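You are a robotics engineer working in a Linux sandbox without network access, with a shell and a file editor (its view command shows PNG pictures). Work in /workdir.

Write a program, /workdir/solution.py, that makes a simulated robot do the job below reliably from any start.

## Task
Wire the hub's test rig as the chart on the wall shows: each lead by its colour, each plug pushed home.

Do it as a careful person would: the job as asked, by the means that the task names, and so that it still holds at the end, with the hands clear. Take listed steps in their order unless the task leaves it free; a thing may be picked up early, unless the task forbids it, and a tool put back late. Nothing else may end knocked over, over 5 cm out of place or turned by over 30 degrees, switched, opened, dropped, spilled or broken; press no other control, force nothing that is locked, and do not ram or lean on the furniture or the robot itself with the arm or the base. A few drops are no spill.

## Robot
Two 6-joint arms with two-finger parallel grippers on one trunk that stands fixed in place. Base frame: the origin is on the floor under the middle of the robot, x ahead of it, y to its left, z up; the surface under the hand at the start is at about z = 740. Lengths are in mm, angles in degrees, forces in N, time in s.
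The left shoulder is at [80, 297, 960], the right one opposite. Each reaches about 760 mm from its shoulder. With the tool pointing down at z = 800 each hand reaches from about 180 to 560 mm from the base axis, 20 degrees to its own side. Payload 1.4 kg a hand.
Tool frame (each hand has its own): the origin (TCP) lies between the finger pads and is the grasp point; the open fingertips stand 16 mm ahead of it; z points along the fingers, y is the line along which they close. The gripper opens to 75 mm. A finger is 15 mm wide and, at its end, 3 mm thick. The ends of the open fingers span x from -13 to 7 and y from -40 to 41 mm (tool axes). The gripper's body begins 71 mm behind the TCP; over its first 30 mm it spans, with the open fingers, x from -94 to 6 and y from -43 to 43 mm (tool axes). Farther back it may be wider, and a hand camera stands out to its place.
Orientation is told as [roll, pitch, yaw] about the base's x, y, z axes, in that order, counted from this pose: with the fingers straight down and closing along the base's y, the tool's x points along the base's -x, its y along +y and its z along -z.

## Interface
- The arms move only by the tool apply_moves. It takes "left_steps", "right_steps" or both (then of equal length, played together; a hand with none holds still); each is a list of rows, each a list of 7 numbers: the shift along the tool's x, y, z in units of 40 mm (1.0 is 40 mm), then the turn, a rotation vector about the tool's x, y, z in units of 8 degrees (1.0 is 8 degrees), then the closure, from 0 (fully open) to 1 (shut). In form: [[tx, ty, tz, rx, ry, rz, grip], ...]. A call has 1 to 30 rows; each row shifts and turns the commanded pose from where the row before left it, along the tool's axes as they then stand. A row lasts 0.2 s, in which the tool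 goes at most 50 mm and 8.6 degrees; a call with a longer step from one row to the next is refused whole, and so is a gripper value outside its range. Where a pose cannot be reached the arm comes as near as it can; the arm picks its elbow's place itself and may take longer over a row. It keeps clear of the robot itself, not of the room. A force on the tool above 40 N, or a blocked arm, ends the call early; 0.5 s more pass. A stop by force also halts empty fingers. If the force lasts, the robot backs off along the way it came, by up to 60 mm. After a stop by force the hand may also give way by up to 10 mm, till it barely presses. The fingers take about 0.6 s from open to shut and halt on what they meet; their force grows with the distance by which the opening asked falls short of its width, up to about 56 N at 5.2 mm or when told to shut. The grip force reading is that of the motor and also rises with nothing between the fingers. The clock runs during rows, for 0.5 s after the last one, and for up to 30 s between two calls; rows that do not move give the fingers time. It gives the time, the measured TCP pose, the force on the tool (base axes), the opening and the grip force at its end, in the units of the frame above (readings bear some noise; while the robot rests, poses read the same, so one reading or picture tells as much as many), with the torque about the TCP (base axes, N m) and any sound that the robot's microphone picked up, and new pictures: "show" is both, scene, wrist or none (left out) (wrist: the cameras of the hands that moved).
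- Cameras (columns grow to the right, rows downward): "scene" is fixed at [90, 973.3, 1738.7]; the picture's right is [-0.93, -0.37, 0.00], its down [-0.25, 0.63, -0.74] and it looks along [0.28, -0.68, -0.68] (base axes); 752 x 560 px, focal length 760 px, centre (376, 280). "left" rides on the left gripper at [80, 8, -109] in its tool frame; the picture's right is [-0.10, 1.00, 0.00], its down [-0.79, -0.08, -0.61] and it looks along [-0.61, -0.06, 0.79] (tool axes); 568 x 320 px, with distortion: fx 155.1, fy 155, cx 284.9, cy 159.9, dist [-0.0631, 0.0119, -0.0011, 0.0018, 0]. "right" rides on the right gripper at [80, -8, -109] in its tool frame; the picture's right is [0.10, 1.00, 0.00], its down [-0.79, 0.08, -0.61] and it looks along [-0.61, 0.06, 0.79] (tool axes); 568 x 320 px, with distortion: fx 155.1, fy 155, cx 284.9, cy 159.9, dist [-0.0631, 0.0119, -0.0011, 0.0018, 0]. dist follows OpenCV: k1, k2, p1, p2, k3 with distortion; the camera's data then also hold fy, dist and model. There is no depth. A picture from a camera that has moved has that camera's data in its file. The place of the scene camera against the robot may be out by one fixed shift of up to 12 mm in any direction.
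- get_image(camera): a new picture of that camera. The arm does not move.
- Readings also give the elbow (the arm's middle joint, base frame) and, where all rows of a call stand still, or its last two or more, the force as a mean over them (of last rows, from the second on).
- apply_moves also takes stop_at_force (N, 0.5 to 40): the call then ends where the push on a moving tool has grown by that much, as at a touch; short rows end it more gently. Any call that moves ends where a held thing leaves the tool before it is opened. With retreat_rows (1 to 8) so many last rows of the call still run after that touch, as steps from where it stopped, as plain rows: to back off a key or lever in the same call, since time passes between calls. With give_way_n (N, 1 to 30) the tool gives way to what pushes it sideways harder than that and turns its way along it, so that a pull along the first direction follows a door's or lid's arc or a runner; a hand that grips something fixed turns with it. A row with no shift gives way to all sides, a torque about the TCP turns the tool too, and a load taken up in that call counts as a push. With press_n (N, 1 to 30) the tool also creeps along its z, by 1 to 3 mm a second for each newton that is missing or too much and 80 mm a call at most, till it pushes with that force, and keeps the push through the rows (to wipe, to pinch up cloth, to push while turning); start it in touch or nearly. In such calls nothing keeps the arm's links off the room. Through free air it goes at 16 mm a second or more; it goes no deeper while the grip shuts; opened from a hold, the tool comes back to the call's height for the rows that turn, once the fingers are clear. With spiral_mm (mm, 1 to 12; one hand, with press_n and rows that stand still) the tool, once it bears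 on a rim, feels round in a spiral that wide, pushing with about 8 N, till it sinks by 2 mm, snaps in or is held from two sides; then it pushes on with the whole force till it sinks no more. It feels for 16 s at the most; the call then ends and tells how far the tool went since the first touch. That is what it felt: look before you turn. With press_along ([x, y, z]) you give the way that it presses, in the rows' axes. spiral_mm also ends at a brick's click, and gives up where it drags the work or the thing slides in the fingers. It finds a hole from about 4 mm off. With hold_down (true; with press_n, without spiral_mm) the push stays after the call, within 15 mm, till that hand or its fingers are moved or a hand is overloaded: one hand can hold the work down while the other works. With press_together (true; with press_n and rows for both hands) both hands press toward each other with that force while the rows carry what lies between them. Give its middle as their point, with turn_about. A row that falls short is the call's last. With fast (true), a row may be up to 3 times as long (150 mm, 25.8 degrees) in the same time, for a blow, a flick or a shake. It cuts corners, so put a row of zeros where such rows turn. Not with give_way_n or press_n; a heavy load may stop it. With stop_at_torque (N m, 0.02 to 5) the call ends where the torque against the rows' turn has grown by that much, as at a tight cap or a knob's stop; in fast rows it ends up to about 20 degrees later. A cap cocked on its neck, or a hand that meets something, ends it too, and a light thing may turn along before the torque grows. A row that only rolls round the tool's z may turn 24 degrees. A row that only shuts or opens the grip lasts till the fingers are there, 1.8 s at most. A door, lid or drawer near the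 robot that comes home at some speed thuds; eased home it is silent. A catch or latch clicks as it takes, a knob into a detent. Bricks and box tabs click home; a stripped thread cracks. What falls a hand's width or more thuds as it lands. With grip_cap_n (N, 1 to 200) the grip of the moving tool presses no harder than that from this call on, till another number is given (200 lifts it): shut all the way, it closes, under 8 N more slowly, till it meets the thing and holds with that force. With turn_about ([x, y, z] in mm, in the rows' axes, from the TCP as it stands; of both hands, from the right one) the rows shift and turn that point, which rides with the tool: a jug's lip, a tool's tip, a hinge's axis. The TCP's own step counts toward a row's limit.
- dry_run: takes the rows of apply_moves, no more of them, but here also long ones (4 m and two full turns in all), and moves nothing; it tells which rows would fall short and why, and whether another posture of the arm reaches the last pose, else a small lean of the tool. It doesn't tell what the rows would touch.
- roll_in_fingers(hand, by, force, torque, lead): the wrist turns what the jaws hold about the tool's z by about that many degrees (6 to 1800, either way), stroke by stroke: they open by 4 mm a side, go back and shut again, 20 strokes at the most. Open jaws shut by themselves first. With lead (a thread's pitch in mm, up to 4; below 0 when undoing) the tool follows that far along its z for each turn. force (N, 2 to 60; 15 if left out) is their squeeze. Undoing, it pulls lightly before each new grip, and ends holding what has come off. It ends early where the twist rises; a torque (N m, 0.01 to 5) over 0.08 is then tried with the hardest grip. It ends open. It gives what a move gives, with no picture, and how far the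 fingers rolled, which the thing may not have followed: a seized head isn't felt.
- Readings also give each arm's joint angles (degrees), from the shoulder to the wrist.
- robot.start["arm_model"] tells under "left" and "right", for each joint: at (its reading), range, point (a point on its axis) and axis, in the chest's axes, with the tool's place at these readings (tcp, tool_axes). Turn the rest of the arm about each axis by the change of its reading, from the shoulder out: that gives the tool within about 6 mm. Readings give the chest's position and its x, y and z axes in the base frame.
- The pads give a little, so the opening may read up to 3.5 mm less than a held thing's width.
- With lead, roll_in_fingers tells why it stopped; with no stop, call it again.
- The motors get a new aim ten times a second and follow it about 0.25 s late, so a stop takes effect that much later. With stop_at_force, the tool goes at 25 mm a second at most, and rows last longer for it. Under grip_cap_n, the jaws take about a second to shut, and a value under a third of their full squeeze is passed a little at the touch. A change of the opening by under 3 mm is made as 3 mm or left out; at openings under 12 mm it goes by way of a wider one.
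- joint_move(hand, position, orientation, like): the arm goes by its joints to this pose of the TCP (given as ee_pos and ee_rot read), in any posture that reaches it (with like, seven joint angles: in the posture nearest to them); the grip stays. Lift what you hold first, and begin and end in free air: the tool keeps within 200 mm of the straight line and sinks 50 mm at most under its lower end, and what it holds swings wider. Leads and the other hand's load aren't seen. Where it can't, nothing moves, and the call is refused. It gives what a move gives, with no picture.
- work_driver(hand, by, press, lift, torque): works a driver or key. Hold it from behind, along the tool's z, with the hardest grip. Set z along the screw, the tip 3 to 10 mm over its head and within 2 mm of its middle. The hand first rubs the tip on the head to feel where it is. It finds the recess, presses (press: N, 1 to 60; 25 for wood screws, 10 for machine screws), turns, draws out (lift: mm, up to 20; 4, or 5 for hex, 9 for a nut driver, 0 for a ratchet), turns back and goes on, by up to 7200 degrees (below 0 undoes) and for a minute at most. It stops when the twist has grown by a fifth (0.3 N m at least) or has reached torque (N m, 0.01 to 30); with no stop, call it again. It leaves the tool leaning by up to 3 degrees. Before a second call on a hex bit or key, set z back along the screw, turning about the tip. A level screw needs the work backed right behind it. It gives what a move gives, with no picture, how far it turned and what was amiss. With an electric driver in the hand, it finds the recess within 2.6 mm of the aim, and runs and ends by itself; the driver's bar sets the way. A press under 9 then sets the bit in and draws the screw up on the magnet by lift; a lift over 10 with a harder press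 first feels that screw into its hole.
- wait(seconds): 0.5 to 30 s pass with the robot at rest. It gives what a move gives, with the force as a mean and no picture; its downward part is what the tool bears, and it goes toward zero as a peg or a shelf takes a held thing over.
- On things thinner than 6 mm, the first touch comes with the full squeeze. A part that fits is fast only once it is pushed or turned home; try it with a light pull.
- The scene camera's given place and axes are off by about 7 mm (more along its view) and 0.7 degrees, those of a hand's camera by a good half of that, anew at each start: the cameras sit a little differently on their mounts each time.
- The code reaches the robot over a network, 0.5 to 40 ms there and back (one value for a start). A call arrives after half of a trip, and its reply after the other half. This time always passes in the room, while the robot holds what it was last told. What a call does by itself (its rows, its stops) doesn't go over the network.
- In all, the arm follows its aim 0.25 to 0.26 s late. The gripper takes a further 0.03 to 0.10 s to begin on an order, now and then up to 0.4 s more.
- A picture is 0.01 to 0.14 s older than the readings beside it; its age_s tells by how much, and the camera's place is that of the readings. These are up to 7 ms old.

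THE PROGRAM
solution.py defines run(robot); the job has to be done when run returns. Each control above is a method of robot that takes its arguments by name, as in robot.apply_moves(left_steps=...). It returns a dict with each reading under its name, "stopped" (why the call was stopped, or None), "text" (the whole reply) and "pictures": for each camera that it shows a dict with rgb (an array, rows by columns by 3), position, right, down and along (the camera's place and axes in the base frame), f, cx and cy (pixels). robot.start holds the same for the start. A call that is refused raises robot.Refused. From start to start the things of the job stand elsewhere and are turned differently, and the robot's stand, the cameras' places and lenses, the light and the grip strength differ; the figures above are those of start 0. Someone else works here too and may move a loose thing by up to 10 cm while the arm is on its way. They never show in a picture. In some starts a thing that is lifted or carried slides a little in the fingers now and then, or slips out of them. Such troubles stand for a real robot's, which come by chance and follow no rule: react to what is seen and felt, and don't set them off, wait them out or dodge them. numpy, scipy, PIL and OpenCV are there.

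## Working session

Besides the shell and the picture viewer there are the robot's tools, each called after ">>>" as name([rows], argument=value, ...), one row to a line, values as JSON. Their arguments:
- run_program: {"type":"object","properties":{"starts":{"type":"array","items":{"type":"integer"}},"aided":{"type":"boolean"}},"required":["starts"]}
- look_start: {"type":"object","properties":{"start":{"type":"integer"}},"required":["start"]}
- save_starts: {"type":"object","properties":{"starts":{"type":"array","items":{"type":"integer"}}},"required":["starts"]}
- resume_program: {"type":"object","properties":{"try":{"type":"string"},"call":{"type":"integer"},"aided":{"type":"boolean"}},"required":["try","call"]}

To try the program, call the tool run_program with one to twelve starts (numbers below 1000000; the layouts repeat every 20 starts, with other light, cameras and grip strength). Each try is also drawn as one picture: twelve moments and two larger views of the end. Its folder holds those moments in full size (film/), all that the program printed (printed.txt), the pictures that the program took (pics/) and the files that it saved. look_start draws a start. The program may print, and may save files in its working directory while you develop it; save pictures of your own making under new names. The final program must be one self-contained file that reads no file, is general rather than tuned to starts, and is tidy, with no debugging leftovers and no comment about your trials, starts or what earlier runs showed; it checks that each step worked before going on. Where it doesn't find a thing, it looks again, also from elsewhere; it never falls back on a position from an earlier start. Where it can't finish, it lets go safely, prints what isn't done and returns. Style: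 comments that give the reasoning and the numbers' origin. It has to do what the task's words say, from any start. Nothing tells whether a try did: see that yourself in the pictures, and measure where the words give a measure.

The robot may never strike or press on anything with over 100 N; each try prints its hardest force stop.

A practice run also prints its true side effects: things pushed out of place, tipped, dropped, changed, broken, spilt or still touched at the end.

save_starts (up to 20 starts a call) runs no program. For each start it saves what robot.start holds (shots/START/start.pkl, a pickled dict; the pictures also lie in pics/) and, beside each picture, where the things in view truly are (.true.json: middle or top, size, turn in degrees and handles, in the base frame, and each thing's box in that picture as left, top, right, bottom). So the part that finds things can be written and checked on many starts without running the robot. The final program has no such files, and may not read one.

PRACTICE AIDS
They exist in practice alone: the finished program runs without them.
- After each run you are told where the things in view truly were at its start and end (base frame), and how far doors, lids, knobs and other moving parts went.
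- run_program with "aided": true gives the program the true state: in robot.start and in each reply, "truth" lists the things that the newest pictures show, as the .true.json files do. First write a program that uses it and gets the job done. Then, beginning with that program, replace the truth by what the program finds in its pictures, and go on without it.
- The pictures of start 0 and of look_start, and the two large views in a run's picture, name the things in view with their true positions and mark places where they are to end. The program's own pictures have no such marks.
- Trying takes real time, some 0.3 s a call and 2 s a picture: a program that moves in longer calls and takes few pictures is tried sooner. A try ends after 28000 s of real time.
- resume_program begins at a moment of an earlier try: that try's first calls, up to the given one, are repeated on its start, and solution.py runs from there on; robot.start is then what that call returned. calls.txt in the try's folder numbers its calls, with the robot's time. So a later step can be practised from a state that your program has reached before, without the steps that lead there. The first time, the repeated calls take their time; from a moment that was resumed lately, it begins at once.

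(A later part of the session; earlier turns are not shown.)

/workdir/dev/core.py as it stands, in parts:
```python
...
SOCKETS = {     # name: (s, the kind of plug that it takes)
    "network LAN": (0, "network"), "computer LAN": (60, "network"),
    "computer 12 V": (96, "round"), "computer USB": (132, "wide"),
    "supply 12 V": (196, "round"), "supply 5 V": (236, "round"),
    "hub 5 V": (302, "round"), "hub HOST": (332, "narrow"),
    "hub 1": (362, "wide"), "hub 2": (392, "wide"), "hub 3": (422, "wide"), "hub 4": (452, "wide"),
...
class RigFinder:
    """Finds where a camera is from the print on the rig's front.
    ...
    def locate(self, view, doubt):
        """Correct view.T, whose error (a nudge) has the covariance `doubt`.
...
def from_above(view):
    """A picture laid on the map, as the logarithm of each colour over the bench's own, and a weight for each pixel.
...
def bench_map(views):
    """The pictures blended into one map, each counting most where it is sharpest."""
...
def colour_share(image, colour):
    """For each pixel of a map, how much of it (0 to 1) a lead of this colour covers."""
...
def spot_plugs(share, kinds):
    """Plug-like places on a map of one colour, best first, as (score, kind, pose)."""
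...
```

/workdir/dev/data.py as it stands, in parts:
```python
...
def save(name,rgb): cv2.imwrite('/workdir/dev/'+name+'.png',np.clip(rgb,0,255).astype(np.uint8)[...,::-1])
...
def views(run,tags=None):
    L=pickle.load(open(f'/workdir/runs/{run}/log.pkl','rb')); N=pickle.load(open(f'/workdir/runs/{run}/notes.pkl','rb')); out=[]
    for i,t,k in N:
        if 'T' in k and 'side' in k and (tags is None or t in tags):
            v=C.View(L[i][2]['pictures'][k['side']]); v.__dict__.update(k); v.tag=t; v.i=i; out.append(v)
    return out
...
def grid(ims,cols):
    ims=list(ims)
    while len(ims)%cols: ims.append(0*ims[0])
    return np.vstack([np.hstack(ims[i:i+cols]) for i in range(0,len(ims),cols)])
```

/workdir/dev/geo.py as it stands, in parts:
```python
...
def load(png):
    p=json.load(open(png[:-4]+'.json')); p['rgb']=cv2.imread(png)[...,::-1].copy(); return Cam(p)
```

```bash
cd /workdir; cat src/40_plugs.py src/45_bench.py
```

```text
# ----------------------------------------------------------------- the plugs
# A plug's frame has its origin in the middle of the shoulder where the metal
# tip leaves the body, x towards the tip and z up as the plug lies.


class Plug:
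    """One make of plug: body and tip as (length, width, height), and the cone that takes the cord."""

    def __init__(self, body, tip, cone, round_=False):
        self.body, self.tip, self.cone, self.round = body, tip, cone, round_
        length, wide, narrow = cone
        self.parts = [prism(0, tip[0], tip[1:], tip[1:], round_),
                      prism(-body[0], 0, body[1:], body[1:], round_),
                      prism(-body[0] - length, -body[0], (narrow, narrow), (wide, wide), True)]


def prism(back, front, back_size, front_size, round_):
    """The faces of a box or cone along x, as quadrilaterals with their outward normals."""
    if round_:
        angles = np.arange(10) * np.pi / 5
        ring = 0.51 * np.c_[np.cos(angles), np.sin(angles)]
    else:
        ring = 0.5 * np.array([(1, 1), (-1, 1), (-1, -1), (1, -1)])
    n = len(ring)
    a, b = np.c_[np.full(n, back), ring * back_size], np.c_[np.full(n, front), ring * front_size]
    faces = [(a[k], a[(k + 1) % n], b[(k + 1) % n], b[k]) for k in range(n)]
    for k in range(n // 2 - 1):
        corners = [k, k + 1, n - 2 - k, n - 1 - k]
        faces += [b[corners], a[corners[::-1]]]
    faces = np.array(faces)
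    normals = np.cross(faces[:, 2] - faces[:, 0], faces[:, 3] - faces[:, 1])
    return faces, normals / np.linalg.norm(normals, axis=1, keepdims=True)


PLUGS = {
    "wide": Plug((25.5, 15.6, 7.6), (7.7, 12, 4.5), (12, 7.5, 4.2)),
    "narrow": Plug((25.5, 12.2, 6.3), (4.8, 8.3, 2.6), (12, 6.3, 4.2)),
    "round": Plug((25.7, 9.6, 9.6), (8, 4.6, 4.6), (12, 7.5, 4.2), True),
    "network": Plug((25.5, 13.7, 10.5), (10.4, 12.4, 7.2), (12, 7.5, 4.2)),
}


def edge_ramps(corners, pixels):
    """For polygons (..., corner, 2), clockwise on the screen: how much of each pixel lies within each edge."""
    along = np.roll(corners, -1, axis=-2) - corners
    inward = np.stack([along[..., 1], -along[..., 0]], -1) / (np.linalg.norm(along, axis=-1, keepdims=True) + 1e-9)
    depth = inward.astype(np.float32) @ pixels.T - (inward * corners).sum(-1, keepdims=True).astype(np.float32)
    return np.clip(depth + 0.5, 0, 1)


class Patch:
    """The part of a picture round a plug, and how well a pose of the plug explains it.

    The plug is drawn as layers whose colours are left free (so light and
    reflections need not be known); the best colours follow by least squares.
    """

    def __init__(self, view, plug, T, margin=6):
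        self.view = view
        outline = view.project(carry(T, np.concatenate([faces.reshape(-1, 3) for faces, _ in plug.parts])))
        self.low = np.maximum(np.floor(outline.min(0)).astype(int) - margin, 0)
        high = np.minimum(np.ceil(outline.max(0)).astype(int) + margin + 1, view.grey.shape[::-1])
        self.usable = bool(np.all(high - self.low > 2 * margin) and np.all(high - self.low < 200))
        if not self.usable:
            return
        self.shape = tuple((high - self.low)[::-1])
        self.pixels = np.stack(np.meshgrid(*map(np.arange, self.shape[::-1])), -1).reshape(-1, 2).astype(np.float32)
        self.image = blur(view.rgb[self.low[1]:high[1], self.low[0]:high[0]], 0.5).reshape(-1, 3)
        self.fingers = np.zeros(len(self.pixels), np.float32)
        for piece in finger_pieces(view.gap, 4):
            hull = cv2.convexHull(view.project(carry(view.tool, piece)).astype(np.float32), clockwise=True)[:, 0]
            self.fingers = np.maximum(self.fingers, edge_ramps(hull - self.low, self.pixels).min(0))
        cover = 1 - self.layers(plug, T)[:, :, -1]
        distance = cv2.distanceTransform((cover < 0.5).astype(np.uint8), cv2.DIST_L2, 3).ravel()
        hidden = cv2.dilate(self.fingers.reshape(self.shape), np.ones((3, 3))).ravel()
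        self.used = np.flatnonzero((distance <= margin) & (hidden < 0.5))
        self.usable = len(self.used) > 100
        self.weight = np.ones(len(self.used), np.float32)
        self.place = (self.pixels[self.used] - self.pixels[self.used].mean(0)) / 20 if self.usable else None

    def layers(self, plug, T):
        """Cover and shading of tip, body and cone, and what is left of the background."""
        eye = carry(inverse(T), self.view.T[:3, 3])
        free = np.ones(len(self.pixels), np.float32)
        drawn = np.zeros((3, 4, len(self.pixels)), np.float32)
        order = (0, 1, 2) if eye[0] > 0 else (2, 1, 0) if eye[0] < -plug.body[0] else (1, 0, 2)
        for k in order:
            faces, normals = plug.parts[k]
            facing = ((eye - faces[:, 0]) * normals).sum(1) > 0
            ramps = edge_ramps(self.view.project(carry(T, faces[facing])) - self.low, self.pixels)
            cover = np.maximum(ramps[:, 0] + ramps[:, 2] - 1, 0) * np.maximum(ramps[:, 1] + ramps[:, 3] - 1, 0)
            drawn[k] = np.c_[np.ones(facing.sum()), normals[facing]].T.astype(np.float32) @ cover * free
            free = np.maximum(free - drawn[k, 0], 0)
        stack = np.vstack([drawn[0, [0, 2]], drawn[1], drawn[2, [0, 2, 3]], free])
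        return blur(np.ascontiguousarray(stack.T).reshape(*self.shape, -1), 0.85)

    def basis(self, plug, T):
        layers = self.layers(plug, T)
        free = layers[:, :, -1]
        shade = [(free * blur(1 - free, sigma)).ravel()[self.used] for sigma in (2.0, 4.5)]   # its shadow
        layers = layers.reshape(len(self.pixels), -1)[self.used]
        return np.c_[layers, layers[:, -1:] * self.place, np.transpose(shade)]

    def explain(self, plug, T):
        """Fit the colours for this pose and weigh the pixels anew. Returns the weighted error."""
        basis, image = self.basis(plug, T), self.image[self.used]
        for _ in range(2):
            weighted = basis * self.weight[:, None]
            self.solver = np.linalg.inv(weighted.T @ weighted + 0.03 * np.eye(basis.shape[1])) @ weighted.T
            self.colours = self.solver @ (image * self.weight[:, None])
            error = image - basis @ self.colours
            size = np.linalg.norm(error, axis=1)
            self.noise = max(1.5 * np.median(size), 4.0)
            self.weight = 1 / np.sqrt(1 + (size / (2 * self.noise)) ** 2)
        self.weighted, self.model = weighted, basis @ self.colours
        return (error * self.weight[:, None]).ravel() / self.noise

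    def change(self, plug, T):
        """How the drawing changes with another pose, beyond what other colours could do."""
        delta = (self.basis(plug, T) @ self.colours - self.model) * self.weight[:, None]
        return (delta - self.weighted @ (self.solver @ delta)).ravel() / self.noise


def fit_plug(views, plug, T, belief, rounds=8):
    """The pose near T that explains the views best, and its covariance; belief(T) adds whitened misfits."""
    steps = np.diag([0.2, 0.2, 0.2, 0.5, 0.5, 0.5])
    for k in range(rounds):
        if k % 3 == 0:
            patches = [p for p in (Patch(view, plug, T, 8 if k == 0 else 6) for view in views) if p.usable]
        misfit = np.concatenate([p.explain(plug, T) / 2 for p in patches] + [-belief(T)])
        J = np.transpose([np.concatenate([p.change(plug, T @ nudge(d)) / 2 for p in patches]
                                         + [belief(T @ nudge(d)) - belief(T)]) / d.sum() for d in steps])
        doubt = np.linalg.inv(J.T @ J)
        step = doubt @ J.T @ misfit
        T = T @ nudge(1.3 * step)
        if np.abs(step / steps.diagonal()).max() < 0.1:
            break
    return T, doubt, patches


def near(guess, sigmas):
    return lambda T: nudge_of(inverse(guess) @ T) / np.array(sigmas, float)


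# ------------------------------------------------- finding plugs on the bench

MAP_X, MAP_Y = np.arange(-4.0, -330, -1), np.arange(110.0, -780, -1)   # the bench as a map, 1 mm to the pixel


def hand_mask(view):
    """Which pixels the hand hides: the fingers, and all beyond them up to the gripper's body."""
    mask = np.zeros(view.grey.shape, np.uint8)
    body = np.array([(x, y, z) for x in (-94, 8) for y in (-52, 52) for z in (-69, -90)], float)
    for piece in finger_pieces(view.gap, 4) + [body]:
        cv2.fillConvexPoly(mask, cv2.convexHull(view.project(carry(view.tool, piece)).astype(np.int32)), 1)
    return cv2.dilate(mask, np.ones((7, 7))).astype(np.float32)


def from_above(view):
    """A picture laid on the map, as the logarithm of each colour over the bench's own, and a weight for each pixel.

    Dividing by the bench takes out the light, the camera's colour cast and soft shadows.
    """
    X, Y = np.meshgrid(MAP_X, MAP_Y, indexing="ij")
    pixels = view.project(np.stack([X, Y, np.full_like(X, BENCH + 5)], -1))
    down, across = np.gradient(pixels, axis=0), np.gradient(pixels, axis=1)
    sharpness = np.abs(down[..., 0] * across[..., 1] - down[..., 1] * across[..., 0])
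    seen = view.inside(pixels, 3) & (view.sample(hand_mask(view), pixels) < 0.1) & (sharpness > 0.05)
    if seen.sum() < 2000:
        return np.zeros((*X.shape, 3), np.float32), np.zeros(X.shape, np.float32)
    image = np.log(view.sample(view.rgb, pixels) + 4)
    small, bench = image[::3, ::3], np.median(image[seen], 0)
    for shade, tint in ((0.5, 0.08), (0.2, 0.05), (0.1, 0.04)):
        off = small - bench
        plain = (seen[::3, ::3] & (np.abs(off.mean(2)) < shade) & (off.std(2) < tint)).astype(np.float32)[..., None]
        bench = (blur(small * plain, 5) + 0.01 * bench) / (blur(plain, 5)[..., None] + 0.01)
    edge = np.minimum(cv2.distanceTransform(seen.astype(np.uint8), cv2.DIST_L2, 3) / 15, 1)
    return image - cv2.resize(bench, X.shape[::-1]), (edge ** 2 * np.minimum(sharpness, 1.5) ** 3).astype(np.float32)


def bench_map(views):
    """The pictures blended into one map, each counting most where it is sharpest."""
    for view in views:
        if not hasattr(view, "map"):
            view.map = from_above(view)
    weight = sum(view.map[1] for view in views)
    return sum(view.map[0] * view.map[1][..., None] for view in views) / (weight[..., None] + 1e-9), weight


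# The leads' colours as the map shows them (means over plug bodies).
COLOURS = {"orange": (0.21, -0.38, -1.27), "green": (-0.88, -0.08, -0.68), "red": (0.14, -1.0, -1.12),
           "purple": (-0.22, -0.70, 0.03), "blue": (-1.03, -0.44, 0.17)}


def ramp(value, none, full):
    return np.clip((value - none) / (full - none), 0, 1)


def colour_share(image, colour):
    """For each pixel of a map, how much of it (0 to 1) a lead of this colour covers."""
    image = blur(image, 0.8)
    light, blueness = image.mean(2), image[..., 2] - image[..., 0]
    if colour in COLOURS:
        tint, wanted = (np.exp(c) / np.exp(c).mean(-1, keepdims=True) - 1 for c in (image, np.array(COLOURS[colour])))
        along = tint @ wanted / np.linalg.norm(wanted)
        likeness = along / (np.linalg.norm(tint, axis=2) + 1e-6)
        return ramp(along / np.linalg.norm(wanted), 0.15, 0.75) * ramp(likeness, 0.94, 0.975)
    neutral = ramp(image.std(2), 0.13, 0.07)
    if colour == "black":
        return ramp(light, -0.45, -1.0) * neutral
    if colour == "white":   # brighter and a little warmer than the bench
        return ramp(light, -0.1, 0.15) * ramp(blueness, -0.01, -0.035) * neutral
    # Grey is as bright as the bench, and only 4 % bluer.
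    neutral = cv2.erode(ramp(image.std(2), 0.07, 0.045), np.ones((5, 5)))
    return ramp(blur(blueness, 1), 0.008, 0.032) * ramp(light, -0.9, -0.6) * neutral


def outline_samples(plug):
    """Groups of points round a plug's shoulder: (points, whether they show its colour, weight)."""
    length, half = plug.body[0], plug.body[1] / 2

    def patch(xs, ys):
        return np.array([(x, y) for x in xs for y in ys], float)

    front, rear = np.linspace(-2, -length / 2, 4), np.linspace(-length / 2, 2 - length, 4)
    across, beside = np.linspace(-1, 1, 5) * (half - 1.5), np.array([half + 4.0, half + 6.0])
    return [(patch(front, across), True, 1.5), (patch(rear, across), True, 1.5),
            (patch(-length - np.arange(2, 18, 3), [-1, 1]), True, 1.5),                  # cone and cord
            (patch([4, 7, 10, 13], np.linspace(-1, 1, 5) * half), False, 1.5),           # the metal tip
            (patch(np.r_[front, rear], beside), False, 0.7), (patch(np.r_[front, rear], -beside), False, 0.7),
            (patch(-length - np.arange(6, 15, 3), [6.5, 8]), False, 0.5),
            (patch(-length - np.arange(6, 15, 3), [-6.5, -8]), False, 0.5)]


def outline_score(share, plug, places):
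    """How plug-like (1 at best) the map is at each (x, y, heading)."""
    x, y, angle = places[:, :1], places[:, 1:2], np.radians(places[:, 2:])
    total = 0.0
    for points, coloured, weight in outline_samples(plug):
        u = MAP_Y[0] - (y + np.sin(angle) * points[:, 0] + np.cos(angle) * points[:, 1])
        v = MAP_X[0] - (x + np.cos(angle) * points[:, 0] - np.sin(angle) * points[:, 1])
        mean = View.sample(share, np.stack([u, v], -1)).mean(1)
        total = total + weight * (1 - mean if coloured else mean)
    return 1 - total / 3


def spot_plugs(share, kinds):
    """Plug-like places on a map of one colour, best first, as (score, kind, pose)."""
    thick = blur(share.astype(np.float32), 4)
    peaks = np.argwhere((thick > 0.5) & (thick == cv2.dilate(thick, np.ones((9, 9)))))
    grid = np.reshape(np.meshgrid(np.arange(-10, 11, 2.5), np.arange(-10, 11, 2.5), np.arange(0, 360, 10)), (3, -1)).T
    grid[:, :2] += 12.5 * np.c_[np.cos(np.radians(grid[:, 2])), np.sin(np.radians(grid[:, 2]))]
    fine = np.reshape(np.meshgrid(*[np.linspace(-1, 1, 7)] * 3), (3, -1)).T * [2, 2, 7]
    spots = []
    for i, j in sorted(peaks, key=lambda p: -thick[p[0], p[1]])[:30]:
        for kind in kinds:
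            best = np.array([MAP_X[i], MAP_Y[j], 0])
            for places in (grid, fine, fine / 2):
                scores = outline_score(share, PLUGS[kind], best + places)
                best = best + places[scores.argmax()]
            spots.append((scores.max(), kind, lying_at(PLUGS[kind], *best)))
    kept = []
    for spot in sorted(spots, key=lambda s: -s[0]):
        if all(np.linalg.norm(middle(spot[2]) - middle(other[2])) > 10 for other in kept):
            kept.append(spot)
    return kept


def lying_at(plug, x, y, yaw):
    return pose(euler(yaw=yaw), (x, y, BENCH + plug.body[2] / 2))


def middle(T):
    """The middle of the body of a plug with this pose."""
    return carry(T, [-12.5, 0, 0])
```

```bash
cd /workdir; cat dev/exp.py dev/rec.py dev/data.py dev/show.py; cat solution.py
```

```text
from core import *
from rec import Recorder
import sys
def setup(robot):
    R=Recorder(robot); F=RigFinder(); v=View(robot.start['pictures']['scene']); rig=F.discover(v,v.told)
    rig=shift(rig[0,3],rig[1,3],788)
    A={h:Arm(R,h,F,rig) for h in ('left','right')}
    return R,F,A,rig
def look(R,a,tag):
    v=a.look(); R.note(tag,side=a.side,T=v.T,tool=v.tool,fixed=v.fixed,n=getattr(v,'landmarks',0),state=a.state.copy(),gap=v.gap,mount=a.mount(),rig=a.rig@nudge(a.state[12:]),truth=R.truth); return v
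def park(a,rig):
    s=1 if a.side=='left' else -1
    a.move(inverse(rig)@leaning([300,s*480,1000],10,s*30))
def survey(R,a):
    ss=(200,330,100,20) if a.side=='left' else (400,300,520,620)
    G=[]
    for op,P in ((75,zip(ss,(-140,-110,-110,-140),(120,80,130,70),(25,35,15,35),(0,-15,10,0))),(20,zip(ss[2::-1],(-110,-110,-140),(130,80,120),(15,35,25),(10,-15,0)))):
        a.grip(op); g=[]
        for s,x,z,l,yw in P:
            a.move(leaning([x,-s,z],l,yw)); g.append(look(R,a,'survey'))
        G.append(g)
    print('fingers',a.find_fingers(G),a.state)
def true_plugs(R,a,rig=None):
    rig=a.rig@nudge(a.state[12:]) if rig is None else rig
    return [(t['name'],np.array(t['centre'])-rig[:3,3],t['yaw']+90) for t in R.truth if 'plug' in t['name']]
import copy
def truth_plug(R,a,name,k=0):
    t=[t for t in R.truth if t['name']==name][k]; kind=name.split()[1]; pl=PLUGS[kind]
    rig=a.rig@nudge(a.state[12:])
    T=pose(euler(0,0,t['yaw']+90),np.array(t['centre'])-rig[:3,3])@shift(t['size'][2]/2-pl.tip[0]); T[2,3]=BENCH+pl.body[2]/2
    return pl,T
def inhand(v):
    w=copy.copy(v); w.T=inverse(v.tool)@v.T; w.tool=np.eye(4); return w
def tp(R,name): return [(t['centre'],t['yaw']+90,t.get('tilt')) for t in R.truth if t['name']==name]
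def rep(a,tag):
    r=a.reading; print(tag,'t',r['time'],'tool',nudge_of(a.tool()@inverse(leaning([0,0,0],40))),'cmd-told',a.command[:3,3]-a.told()[:3,3],'F',a.force(),'gap',a.gap(),r[a.side+'_grip_force'],r['stopped'],[ (k,r[k]) for k in r if 'sound' in k])
K=np.radians([80,80,80,10,10,10])*1000   # N mm / deg
def jac(a,q,point):
    "d(point in rig frame)/dq, mm per degree; point in tool frame"
    return np.transpose([(carry(a.tool(q+0.01*e),point)-carry(a.tool(q),point))/0.01 for e in np.eye(6)])
def lead(a,q,point,F): return jac(a,q,point).T@np.array(F,float)*180/np.pi/K
def felt(a,point):
    q=a.angles(); d=a.chain.solve(a.command,q)-q; A=jac(a,q,point).T*180/np.pi/K[:,None]
    return np.linalg.lstsq(A/a.LAG[:,None],d/a.LAG,rcond=None)[0]
def resync(a,goal=None):
    g=a.told() if goal is None else a.chain.forward(a.angles_for(goal))[0]
    a.reading=a.robot.joint_move(hand=a.side,position=g[:3,3].tolist(),orientation=Rotation.from_matrix(g[:3,:3]@FINGERS_DOWN).as_euler('xyz',degrees=True).tolist(),like=a.reading[a.side+'_joint angles']); a.command=g
def lying(pl,T,sz=.3):
    return lambda X:np.r_[(X[:2,3]-T[:2,3])/10,(X[2,3]-BENCH-pl.body[2]/2)/sz*3,X[2,0]/np.radians(.3),X[2,1]/np.radians(.3),(heading(inverse(T)@X))/10]
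def odd(a): return [l for l in a.reading['text'].split('\n') if not l.startswith(('left_','right_','chest','time','left j','right j','stops so'))]
def pick(R,a,name,k,lean=40,back=25):
    pl,T=truth_plug(R,a,name,k); T[:2,3]+=(a.rig@nudge(a.state[12:]))[:2,3]-R.rigtrue; print(name,nudge_of(T),tp(R,name))
    hold=leaning([-back,0,17.2-pl.body[2]/2],lean)
    a.grip(pl.body[1]+14); V=[]
    for dy in (40,-40):
        a.move(leaning([min(T[0,3]+50,-50),T[1,3]+dy,20],25)); V.append(look(R,a,'hover'))
    T,cov,P=fit_plug(V,pl,T,lying(pl,T),12); print('fit',nudge_of(T),np.sqrt(cov.diagonal()))
    T=pose(euler(0,0,heading(T)),[T[0,3],T[1,3],BENCH+pl.body[2]/2])
    a.move(T@shift(z=25)@hold); V.append(look(R,a,'above'))
    a.settle(T@shift(z=8)@hold,1,2); V.append(look(R,a,'above'))
    a.move(T@hold); v=look(R,a,'down'); print('goal',(T@hold)[:3,3],'is',v.tool[:3,3],odd(a))
    a.grip(0); rep(a,'shut'); v=look(R,a,'shut'); H=inverse(v.tool)@T
    H[1,3]=0.3; print('H',nudge_of(hold@H))
    a.move(T@shift(z=25)@hold); v=look(R,a,'lift')
    H2,cov,P=fit_plug([inhand(v)],pl,H,near(H,[.05,.5,.05,.5,.05,.5])); print('inhand',nudge_of(hold@H2),np.sqrt(cov.diagonal()))
    return pl,H2
import pickle, numpy as np
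class Recorder:
    def __init__(s,robot):
        s._r=robot; s.start=robot.start; s.Refused=robot.Refused; s.log=[('start',{},robot.start,None)]; s.notes=[]; s.truth=robot.start.get('truth')
    def __getattr__(s,name):
        def f(**kw):
            r=getattr(s._r,name)(**kw); s.log.append((name,kw,r,None))
            if r.get('truth'): s.truth=r['truth']
            return r
        return f
    def note(s,tag,**kw): s.notes.append((len(s.log)-1,tag,kw))
    def save(s): pickle.dump(s.log,open('log.pkl','wb')); pickle.dump(s.notes,open('notes.pkl','wb'))
np.set_printoptions(precision=2,suppress=True,linewidth=190)
import sys; sys.path.insert(0,'/workdir/dev')
from drv import *
np.set_printoptions(precision=2,suppress=True,linewidth=190)
def shots(run,cams=('left','right'),skip0=True):
    out=[]
    for i,(n,kw,r,cmd) in enumerate(pickle.load(open(f'/workdir/runs/{run}/log.pkl','rb'))):
        if i==0 and skip0: continue
        for c,p in r.get('pictures',{}).items():
            if c in cams:
                k=Cam(p); k.name=c; k.i=i; k.r=r; k.run=run; out.append(k)
    return out
def rect(c,X,ys,zs,interp=cv2.INTER_CUBIC,img=None):
    Y,Z=np.meshgrid(ys,zs); uv=c.proj(np.stack([np.full_like(Y,X),Y,Z],-1)).astype(np.float32)
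    return cv2.remap(c.rgb if img is None else img,uv[...,0],uv[...,1],interp)
def save(name,rgb): cv2.imwrite('/workdir/dev/'+name+'.png',np.clip(rgb,0,255).astype(np.uint8)[...,::-1])
import core as C
def views(run,tags=None):
    L=pickle.load(open(f'/workdir/runs/{run}/log.pkl','rb')); N=pickle.load(open(f'/workdir/runs/{run}/notes.pkl','rb')); out=[]
    for i,t,k in N:
        if 'T' in k and 'side' in k and (tags is None or t in tags):
            v=C.View(L[i][2]['pictures'][k['side']]); v.__dict__.update(k); v.tag=t; v.i=i; out.append(v)
    return out
def crop(v,P,w=84,h=56,sc=3.4,img=None):
    u=v.project(P); return cv2.resize(cv2.getRectSubPix(v.rgb if img is None else img,(w,h),tuple(map(float,u)))[::-1,::-1],None,fx=sc,fy=sc,interpolation=cv2.INTER_CUBIC)
def grid(ims,cols):
    ims=list(ims)
    while len(ims)%cols: ims.append(0*ims[0])
    return np.vstack([np.hstack(ims[i:i+cols]) for i in range(0,len(ims),cols)])
from data import *
# show.py run tag,tag  first last step [cols]
V=views(sys.argv[1],None if sys.argv[2]=='-' else sys.argv[2].split(','))
V=V[int(sys.argv[3]):int(sys.argv[4]):int(sys.argv[5])]
w,h,sc=(int(x) for x in (sys.argv[7].split(',') if len(sys.argv)>7 else (100,76,3)))
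ims=[]
for v in V:
    im=crop(v,C.carry(v.tool,[0,0,12]),w,h,sc).copy(); cv2.putText(im,f'{v.tag} {v.i}',(3,12),0,0.45,(255,255,0),1); ims.append(im)
save('a',grid(ims,int(sys.argv[6]) if len(sys.argv)>6 else 5))
import sys; sys.path.insert(0,'/workdir/dev')
from exp import *
def run(robot):
    R,F,A,rig=setup(robot); sys.stdout=open('out.txt','w'); R.truth0=R.truth
    try:
        park(A['right'],rig)
        for side,ss in (('left',(280,120,-20)),('right',(370,520,670))):
            a=A[side]; survey(R,a); a.grip(10)
            for x,l,S in ((-160,10,ss),(-60,25,ss[::-1])):
                for s in S:
                    a.move(leaning([x,-s,40],l)); v=look(R,a,'scan'); print(side,x,s,v.fixed,odd(a))
            a.move(shift(-60,0,80)@a.tool()); park(a,rig)
        R.get_image(camera='scene')
    finally: R.save(); sys.stdout.flush()
```

View /workdir/start0/pics/000_scene.png

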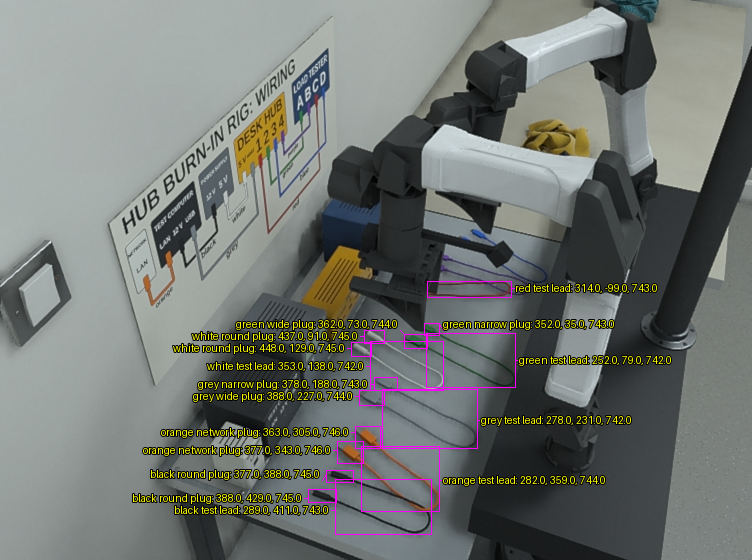

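```bash
cd /workdir; ls runs; ls runs/014_start1; cat runs/014_start1/out.txt; cat runs/014_start1/printed.txt | head -40; python3 -c "
import pickle
L=pickle.load(open('runs/014_start1/log.pkl','rb'))
print(L[3][2]['text']); print([k for k in L[3][2]])
for t in L[0][2]['truth']: print(t)
"
```

```text
002_start17
003_start17
004_start17
004_start37
004_start57
005_start17
006_start0
006_start11
006_start16
006_start2
006_start6
006_start9
007_start10
008_start10
009_start0
010_start0
011_start0
012_start0
013_start0
014_start1
014_start11
014_start13
014_start16
014_start3
014_start4
014_start5
014_start7
calls.txt
film
film.png
log.pkl
notes.pkl
out.txt
pics
printed.txt
solution.py
fingers True [ -0.25   0.4    0.43  -1.33  -0.55   2.16   1.01  -0.97  -5.97  -0.26   0.01   0.55 -10.15  -4.65  -3.65   0.03   0.18  -0.  ]
left -160 280 True []
left -160 120 True []
left -160 -20 True []
left -60 -20 True []
left -60 120 True []
left -60 280 True []
fingers True [ -0.02  -0.34   1.26   2.08   0.95  -1.67   3.23  -1.14  -5.88  -0.26  -0.26   0.18 -23.29 -10.49  -1.07   0.11   0.38  -0.49]
right -160 370 True []
right -160 520 True []
right -160 670 True []
right -60 670 True []
right -60 520 True []
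right -60 370 True []
time: 8.2
left_ee_pos: [413.6, 90.7, 908.8]
left_ee_rot: [-0.4, -24.9, 0.2]
left_wrist_force: [0.0, -0.1, 2.3]
left_wrist_torque: [-0.01, 0.09, 0.0]
left_opening: 75.0
left_grip_force: 0.0
left_joint angles: [32.8, 20.5, 0.0, 97.1, 40.9, 102.9, 30.4]
left_elbow: [153.9, 238.9, 1206.8]
right_ee_pos: [294.3, -477.7, 1001.4]
right_ee_rot: [-0.2, -10.5, -29.9]
right_wrist_force: [-1.1, 1.8, -1.8]
right_wrist_torque: [0.02, 0.07, -0.08]
right_opening: 75.0
right_grip_force: 0.2
right_joint angles: [-36.8, 4.8, 0.0, 93.8, 71.0, 89.0, -6.7]
right_elbow: [94.0, -325.0, 1223.0]
left joints allow a turn about the tool's z of: [150.0, -90.0]
chest position: [-0.0, -0.0, 960.1]
chest axes: [[1.0, 0.0, 0.0], [0.0, 1.0, 0.0], [0.0, 0.0, 1.0]]
['stopped', 'text', 'time', 'left_ee_pos', 'left_ee_rot', 'left_wrist_force', 'left_wrist_torque', 'left_opening', 'left_grip_force', 'left_joint angles', 'left_elbow', 'right_ee_pos', 'right_ee_rot', 'right_wrist_force', 'right_wrist_torque', 'right_opening', 'right_grip_force', 'right_joint angles', 'right_elbow', "left joints allow a turn about the tool's z of", 'chest position', 'chest axes', 'truth', 'pictures']
{'name': 'black test lead', 'centre': [274.0, 283.0, 742.0], 'corners': [[213.0, 283.0, 742.0], [338.0, 241.0, 745.0], [350.0, 280.0, 745.0], [223.0, 313.0, 742.0]], 'top_z': 745.0}
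{'name': 'black round plug', 'centre': [370.0, 273.0, 745.0], 'size': [10.0, 10.0, 46.0], 'yaw': -108.0, 'tilt': 90, 'foot_top_z': [740.0, 750.0]}
{'name': 'black round plug', 'centre': [358.0, 235.0, 745.0], 'size': [10.0, 10.0, 46.0], 'yaw': -108.0, 'tilt': 90, 'foot_top_z': [740.0, 750.0]}
{'name': 'orange test lead', 'centre': [297.0, 204.0, 742.0], 'corners': [[243.0, 229.0, 742.0], [342.0, 144.0, 746.0], [367.0, 175.0, 746.0], [260.0, 251.0, 742.0]], 'top_z': 746.0}
{'name': 'orange network plug', 'centre': [384.0, 162.0, 746.0], 'size': [14.0, 12.0, 49.0], 'yaw': -128.0, 'tilt': 90, 'foot_top_z': [740.0, 752.0]}
{'name': 'orange network plug', 'centre': [360.0, 130.0, 746.0], 'size': [14.0, 12.0, 49.0], 'yaw': -128.0, 'tilt': 90, 'foot_top_z': [740.0, 752.0]}
{'name': 'grey test lead', 'centre': [384.0, 30.0, 742.0], 'corners': [[314.0, 8.0, 742.0], [328.0, -16.0, 742.0], [473.0, 51.0, 743.0], [454.0, 86.0, 744.0]], 'top_z': 744.0}
{'name': 'grey wide plug', 'centre': [473.0, 94.0, 744.0], 'size': [16.0, 8.0, 45.0], 'yaw': -65.0, 'tilt': 90, 'foot_top_z': [740.0, 748.0]}
{'name': 'grey narrow plug', 'centre': [491.0, 58.0, 743.0], 'size': [12.0, 7.0, 42.0], 'yaw': -66.0, 'tilt': 90, 'foot_top_z': [740.0, 747.0]}
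{'name': 'white test lead', 'centre': [360.0, -29.0, 744.0], 'corners': [[300.0, -38.0, 742.0], [430.0, -57.0, 745.0], [434.0, -24.0, 745.0], [304.0, -7.0, 746.0]], 'top_z': 746.0}
{'name': 'white round plug', 'centre': [455.0, -26.0, 745.0], 'size': [10.0, 10.0, 46.0], 'yaw': -97.0, 'tilt': 90, 'foot_top_z': [739.0, 751.0]}
{'name': 'white round plug', 'centre': [451.0, -61.0, 745.0], 'size': [10.0, 10.0, 46.0], 'yaw': -103.0, 'tilt': 90, 'foot_top_z': [739.0, 751.0]}
{'name': 'green test lead', 'centre': [318.0, -121.0, 742.0], 'corners': [[243.0, -104.0, 742.0], [245.0, -132.0, 742.0], [406.0, -139.0, 743.0], [407.0, -103.0, 744.0]], 'top_z': 744.0}
{'name': 'green wide plug', 'centre': [427.0, -100.0, 744.0], 'size': [16.0, 8.0, 45.0], 'yaw': -84.0, 'tilt': 90, 'foot_top_z': [740.0, 748.0]}
{'name': 'green narrow plug', 'centre': [425.0, -139.0, 743.0], 'size': [12.0, 7.0, 42.0], 'yaw': -89.0, 'tilt': 90, 'foot_top_z': [740.0, 747.0]}
{'name': 'red test lead', 'centre': [334.0, -180.0, 742.0], 'corners': [[257.0, -176.0, 742.0], [417.0, -217.0, 743.0], [424.0, -183.0, 744.0], [265.0, -148.0, 742.0]], 'top_z': 744.0}
```

```bash
cd /workdir/dev; python3 -c "
from data import *
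M=pickle.load(open('maps.pkl','rb')); print(type(M), list(M)[:10] if isinstance(M,dict) else len(M))
ims=[]
for k,m in M.items():
    im=np.clip(np.exp(m[0] if isinstance(m,tuple) else m)*140,0,255).astype(np.uint8).copy()
    for n,(s,kind) in C.SOCKETS.items(): cv2.circle(im,(int(110+s),2),3,(255,0,255),-1)
    cv2.putText(im,str(k),(5,20),0,.6,(255,255,0),2); ims.append(im)
save('a',grid(ims,2))
"
```

```text
<class 'dict'> [1, 3, 4, 5, 7, 11, 13, 16]
```

View /workdir/dev/a.png

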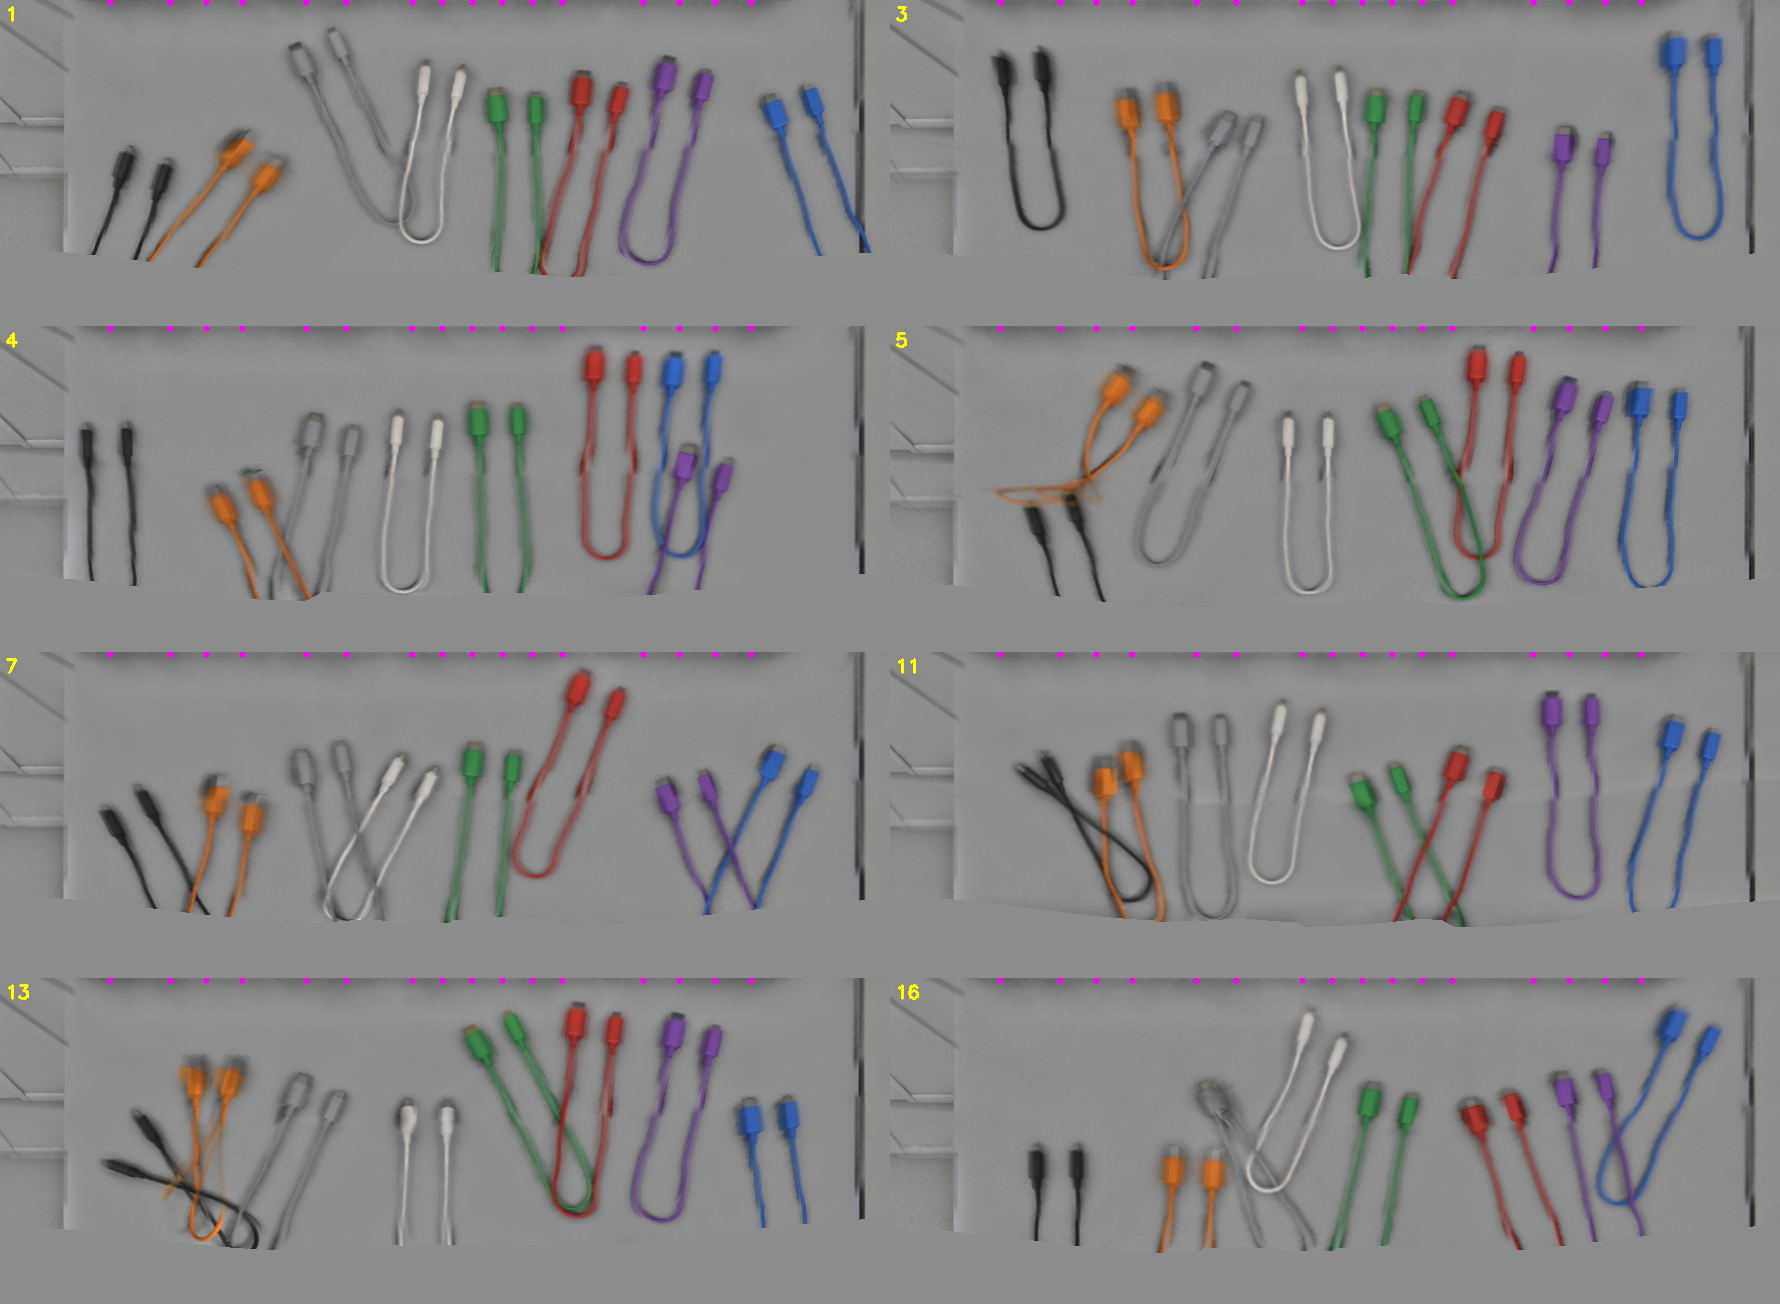

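```bash
cd /workdir; df -h . | tail -1; du -sh runs; free -g | head -2; ls runs/014_start1/pics | head -8; ls runs/014_start1/pics | wc -l; head -12 runs/014_start1/calls.txt | cut -c1-200; cat runs/014_start1/pics/$(ls runs/014_start1/pics | grep json | sed -n 5p) | head -c 900; echo; python3 -c "
import pickle
L=pickle.load(open('runs/013_start0/log.pkl','rb'))
seen=set()
for n,kw,r,_ in L:
    for l in r['text'].split('\n'):
        if not l.startswith(('left_','right_','chest','time','left j','right j')) and l[:25] not in seen: seen.add(l[:25]); print(n,'|',l[:300])
print(set(k for _,_,r,_ in L for k in r))
print(L[0][2]['arm_model']['left']['range'])
"; grep -l "out of reach" -r runs/*/out.txt runs/*/printed.txt | head -3
```

```text
/dev/vda        252G  2.5G   79G   3% /
953M	runs
               total        used        free      shared  buff/cache   available
Mem:               3           0           3           0           0           3
000_left.json
000_left.png
000_right.json
000_right.png
000_scene.json
000_scene.png
005_left.json
005_left.png
60
1 5.1 s apply_moves
2 6.2 s apply_moves
3 8.2 s apply_moves
4 8.2 s get_image
5 10.1 s apply_moves
6 10.1 s get_image
7 12.6 s apply_moves
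8 12.7 s get_image
9 14.3 s apply_moves
10 14.4 s get_image
11 16.0 s apply_moves
12 17.4 s apply_moves
{"position": [316.5, -3.1, 910.7], "right": [0.357, 0.9309, 0.0768], "down": [0.2656, -0.18, 0.9471], "along": [0.8956, -0.3177, -0.3115], "f": 155.1, "cx": 284.9, "cy": 159.9, "fy": 155.0, "dist": [-0.0631, 0.0119, -0.0011, 0.0018, 0], "model": "radial", "age_s": 0.033}
get_image | taken
apply_moves | heard: snap
apply_moves | stops so far: 1
apply_moves | stopped in row 8 (left hand): the arm was blocked; the commanded pose is now the measured one
apply_moves | stops so far: 2
apply_moves | stops so far: 3
apply_moves | stopped in row 7 (left hand): the arm was blocked; the commanded pose is now the measured one
apply_moves | stops so far: 4
apply_moves | stopped in row 3 (left hand): the arm was blocked; the commanded pose is now the measured one
{'right_wrist_torque', 'left_ee_rot', 'arm_model', 'stops so far', "right joints allow a turn about the tool's z of", 'taken', 'right_elbow', 'left_grip_force', 'left_wrist_torque', 'right_grip_force', 'left_opening', "left joints allow a turn about the tool's z of", 'stopped', 'stopped in row 8 (left hand)', 'stopped in row 3 (left hand)', 'right_opening', 'chest position', 'left_wrist_force', 'right_mean force', 'left_still pressing with', 'truth', 'stopped in row 7 (left hand)', 'right_ee_rot', 'right_ee_pos', 'pictures', 'chest axes', 'left_mean force', 'left_joint angles', 'right_wrist_force', 'heard', 'right_joint angles', 'text', 'left_ee_pos', 'time', 'left_elbow'}
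[[-148.0, 173.0], [-88.0, 118.0], [0.0, 0.0], [2.0, 175.0], [-88.0, 88.0], [2.0, 178.0], [-118.0, 118.0]]
```

```bash
cd /workdir; cat runs/013_start0/solution.py; grep -h "out of reach" -r runs/*/out.txt runs/*/printed.txt | head -3 | cut -c1-400; tail -30 runs/013_start0/out.txt | cut -c1-220
```

```text
import sys; sys.path.insert(0,'/workdir/dev')
from exp import *
def run(robot):
    R,F,A,rig=setup(robot); sys.stdout=open('out.txt','w'); R.rigtrue=np.array([492.8,437])
    try:
        park(A['right'],rig); a=A['left']; survey(R,a)
        for name,k,sock in (('grey wide plug',0,'computer USB'),('white round plug',1,'hub 5 V'),('green narrow plug',0,'hub HOST'),('orange network plug',0,'network LAN')):
            pl,H=pick(R,a,name,k); S=shift(0,-SOCKETS[sock][0],0)
            a.move(shift(z=30)@a.tool(),S@shift(-45)@inverse(H)); v=look(R,a,'far')
            a.move(S@shift(-pl.tip[0]-10)@inverse(H)); v=look(R,a,'near')
            tip=carry(H,[pl.tip[0],0,0])
            def say(tag):
                v=look(R,a,'push'); p=nudge_of(inverse(S)@v.tool@H@shift(pl.tip[0]))
                print(tag,'read',a.force(),'tip',p,tp(R,name)[k:k+1],odd(a)); return p
            for dy,dz in ((3,0),(0,3),(0,-3),(2,0),(0,2),(0,-2),(-1.3,0),(0,1.2),(0,-1.2),(0,0)):
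                G=S@shift(-pl.tip[0]-3,dy,dz)@inverse(H)
                a.settle(G,.6,2); look(R,a,'near'); say(f'--- {dy} {dz}')
                q0=a.angles_for(shift(3)@G)
                for f in (4,10):
                    a.play_angles([q0+lead(a,q0,tip,[f,0,0])],step=8,rest=2); p=say(f)
                if p[0]>2 or (dy,dz)==(0,0): break
                a.play_angles([q0],step=10); a.move(shift(-4)@G)
            for f in (14,18,22,26):
                g=a.chain.forward(q0+lead(a,q0,tip,[f,0,0]))[0]
                a.play([g],step=8,rest=3,press_n=f-6,press_along=(a.command[:3,:3].T@[1,0,0]).tolist(),**({'hold_down':True} if 'grey' not in name else {})); o=odd(a); say(f)
                if o: break
            a.play([],rest=3); say('rest')
            a.play_angles([a.angles()],step=10,rest=2); say('relax')
            a.grip(pl.body[1]+8); say('open')
            a.move(shift(-10,0,30)@a.tool()); resync(a); look(R,a,'after'); print(tp(R,name))
        a.move(leaning([-150,-100,100],20))
    finally: R.save(); sys.stdout.flush()
10 read [-12.04   2.15   0.31] tip [-1.95  3.24 -2.54  0.62  0.32  0.18] [([470.0, 108.0, 786.0], 0.0, 89)] []
14 read [-15.22   1.18   0.8 ] tip [-1.95  3.23 -2.54  0.63  0.32  0.17] [([470.0, 108.0, 786.0], 0.0, 89)] []
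18 read [-19.89   1.6    0.68] tip [-1.98  3.26 -2.52  0.67  0.39  0.1 ] [([470.0, 108.0, 786.0], 0.0, 89)] []
22 read [-25.5    1.97   1.74] tip [-1.94  3.23 -2.53  0.69  0.33  0.09] [([470.0, 108.0, 786.0], 0.0, 89)] []
26 read [-29.38   2.98   0.29] tip [-16.93   7.89  -8.81   1.57   4.15  -0.59] [([459.0, 113.0, 782.0], 0.0, 86)] ['stopped in row 7 (left hand): the arm was blocked; the commanded pose is now the measured one']
rest read [-0.81  0.33  0.66] tip [-3.02  4.81 -1.77  0.62  0.89  0.19] [([469.0, 110.0, 787.0], 0.0, 89)] []
relax read [-1.84 -0.38  1.84] tip [-2.01  4.94 -1.88  0.51  0.35  0.36] [([470.0, 110.0, 787.0], 0.0, 89)] []
open read [-1.6   0.92  0.84] tip [ 8.93  1.85  5.62 -0.37 -2.49  0.88] [([468.0, 111.0, 744.0], -11.0, 90)] []
[([468.0, 111.0, 744.0], -11.0, 90)]
orange network plug [-102.55  -98.82  -42.75    0.      0.    -20.  ] [([377.0, 343.0, 746.0], -20.0, 90), ([364.0, 305.0, 746.0], -23.0, 90)]
fit [-102.59  -97.99  -42.49   -0.      0.2   -19.89] [0.06 0.05 0.07 0.25 0.2  0.11]
goal [-126.1   -89.48  -30.8 ] is [-123.31  -88.84  -28.18] []
shut t 632.4 tool [-123.79  -88.65  -29.16    0.18   -0.66  -19.78] cmd-told [-6.2  -0.98 -5.97] F [-0.34  0.46  4.47] gap 12.8 55.9 None []
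H [-2.25  0.3  -1.83 -0.3   0.61 -0.08]
inhand [-2.25  0.16 -1.83 -0.3   0.61 -0.14] [0.05 0.21 0.05 0.49 0.05 0.4 ]
--- 3 0 read [-1.1 -0.8 -0.2] tip [-3.96  1.41 -0.98 -0.08  0.27 -0.19] [([465.0, 439.0, 788.0], -1.0, 90)] []
4 read [-7.13 -2.3   0.6 ] tip [-2.43  1.82 -0.02 -0.05  0.01 -0.17] [([466.0, 439.0, 789.0], 0.0, 90)] []
10 read [-11.88  -1.56   1.18] tip [-2.02  1.67  0.14 -0.4  -0.14  0.07] [([466.0, 439.0, 789.0], 0.0, 90)] []
--- 0 3 read [-0.7  0.1 -0.9] tip [-2.87 -1.64  3.46  0.13  0.12 -0.35] [([466.0, 436.0, 792.0], -1.0, 90)] []
4 read [-6.98 -1.66 -1.01] tip [-2.35 -1.87  3.53 -0.05  0.01 -0.2 ] [([466.0, 436.0, 792.0], 0.0, 90)] []
10 read [-10.89  -1.84  -0.52] tip [-2.1  -1.86  3.58 -0.26 -0.03 -0.03] [([467.0, 435.0, 792.0], 0.0, 90)] []
--- 0 -3 read [-0.2  0.4  0.9] tip [-1.09 -0.08 -0.76  0.08 -0.45 -0.25] [([468.0, 437.0, 788.0], 0.0, 91)] []
4 read [-6.49 -1.73 -0.43] tip [ 0.12 -0.11 -0.65 -0.   -0.54 -0.24] [([469.0, 437.0, 788.0], 0.0, 91)] []
10 read [-6.88 -0.07 -4.34] tip [ 3.78 -0.1  -0.58  0.09 -1.06 -0.37] [([473.0, 437.0, 788.0], 0.0, 91)] []
14 read [-15.44  -1.3   -2.21] tip [ 5.78 -0.15 -0.71 -0.05 -1.28 -0.27] [([475.0, 437.0, 787.0], 0.0, 92)] []
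18 read [-20.16  -2.44  -1.75] tip [10.73 -0.11 -0.59 -0.42 -1.62 -0.25] [([479.0, 437.0, 787.0], 0.0, 92)] ['heard: snap']
rest read [-19.88  -1.34  -1.95] tip [ 9.11  0.44 -0.73 -0.47 -0.99  0.04] [([479.0, 437.0, 788.0], 0.0, 91)] ['stopped in row 3 (left hand): the arm was blocked; the commanded pose is now the measured one']
relax read [ 1.08  0.66 -1.22] tip [ 9.65  0.29 -0.64 -0.48 -1.14 -0.08] [([479.0, 437.0, 788.0], 0.0, 92)] []
open read [-0.55  0.32  0.29] tip [10.1  -0.   -0.6  -0.48 -1.19 -0.15] [([479.0, 437.0, 787.0], 0.0, 92)] []
[([479.0, 437.0, 787.0], 0.0, 92), ([369.0, 308.0, 746.0], -69.0, 90)]
```

```bash
cd /workdir; python3 -c "
import pickle,glob
seen=set()
for f in glob.glob('runs/00[6-9]*/log.pkl')+glob.glob('runs/01[0-2]*/log.pkl'):
  L=pickle.load(open(f,'rb'))
  for n,kw,r,_ in L:
    for l in r['text'].split('\n'):
        k=''.join(c for c in l if not c.isdigit())[:70]
        if not l.startswith(('left_','right_','chest','time','left j','right j')) and k not in seen: seen.add(k); print(n,r.get('stopped'),'|',l[:330])
" | head -40; cd dev; python3 -c "
from data import *
import time
V=views('014_start1',['scan']); F=C.RigFinder()
v=V[0]; t=time.time()
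for i in range(3): F.locate(v,np.diag([1,1,1,.5,.5,.5])**2)
print((time.time()-t)/3); t=time.time(); C.from_above(v); print(time.time()-t)
m,w=C.bench_map(V); t=time.time(); s=C.colour_share(m,'grey'); print(time.time()-t); t=time.time(); P=C.spot_plugs(s,['wide','narrow']); print(time.time()-t)
"
```

```text
get_image None | taken
apply_moves None | left hand out of reach, approached as far as the arm can: row 1 (row 1: the arm would meet the robot's body; short by 7.0 mm and 1.0 degrees)
apply_moves stopped in row 1 (left hand): the force on the tool passed its limit at 40 N (the readings are from after the stop); the commanded pose is now the measured one | stops so far: 1, the hardest at 40 N
apply_moves stopped in row 1 (left hand): the force on the tool passed its limit at 40 N (the readings are from after the stop); the commanded pose is now the measured one | stopped in row 1 (left hand): the force on the tool passed its limit at 40 N (the readings are from after the stop); the commanded pose is now the measured one
apply_moves stopped in row 6 (left hand): the arm was blocked; the commanded pose is now the measured one | stops so far: 1
apply_moves stopped in row 6 (left hand): the arm was blocked; the commanded pose is now the measured one | stopped in row 6 (left hand): the arm was blocked; the commanded pose is now the measured one
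0.10023339589436848
0.06733059883117676
0.04045748710632324
0.3136622905731201
```

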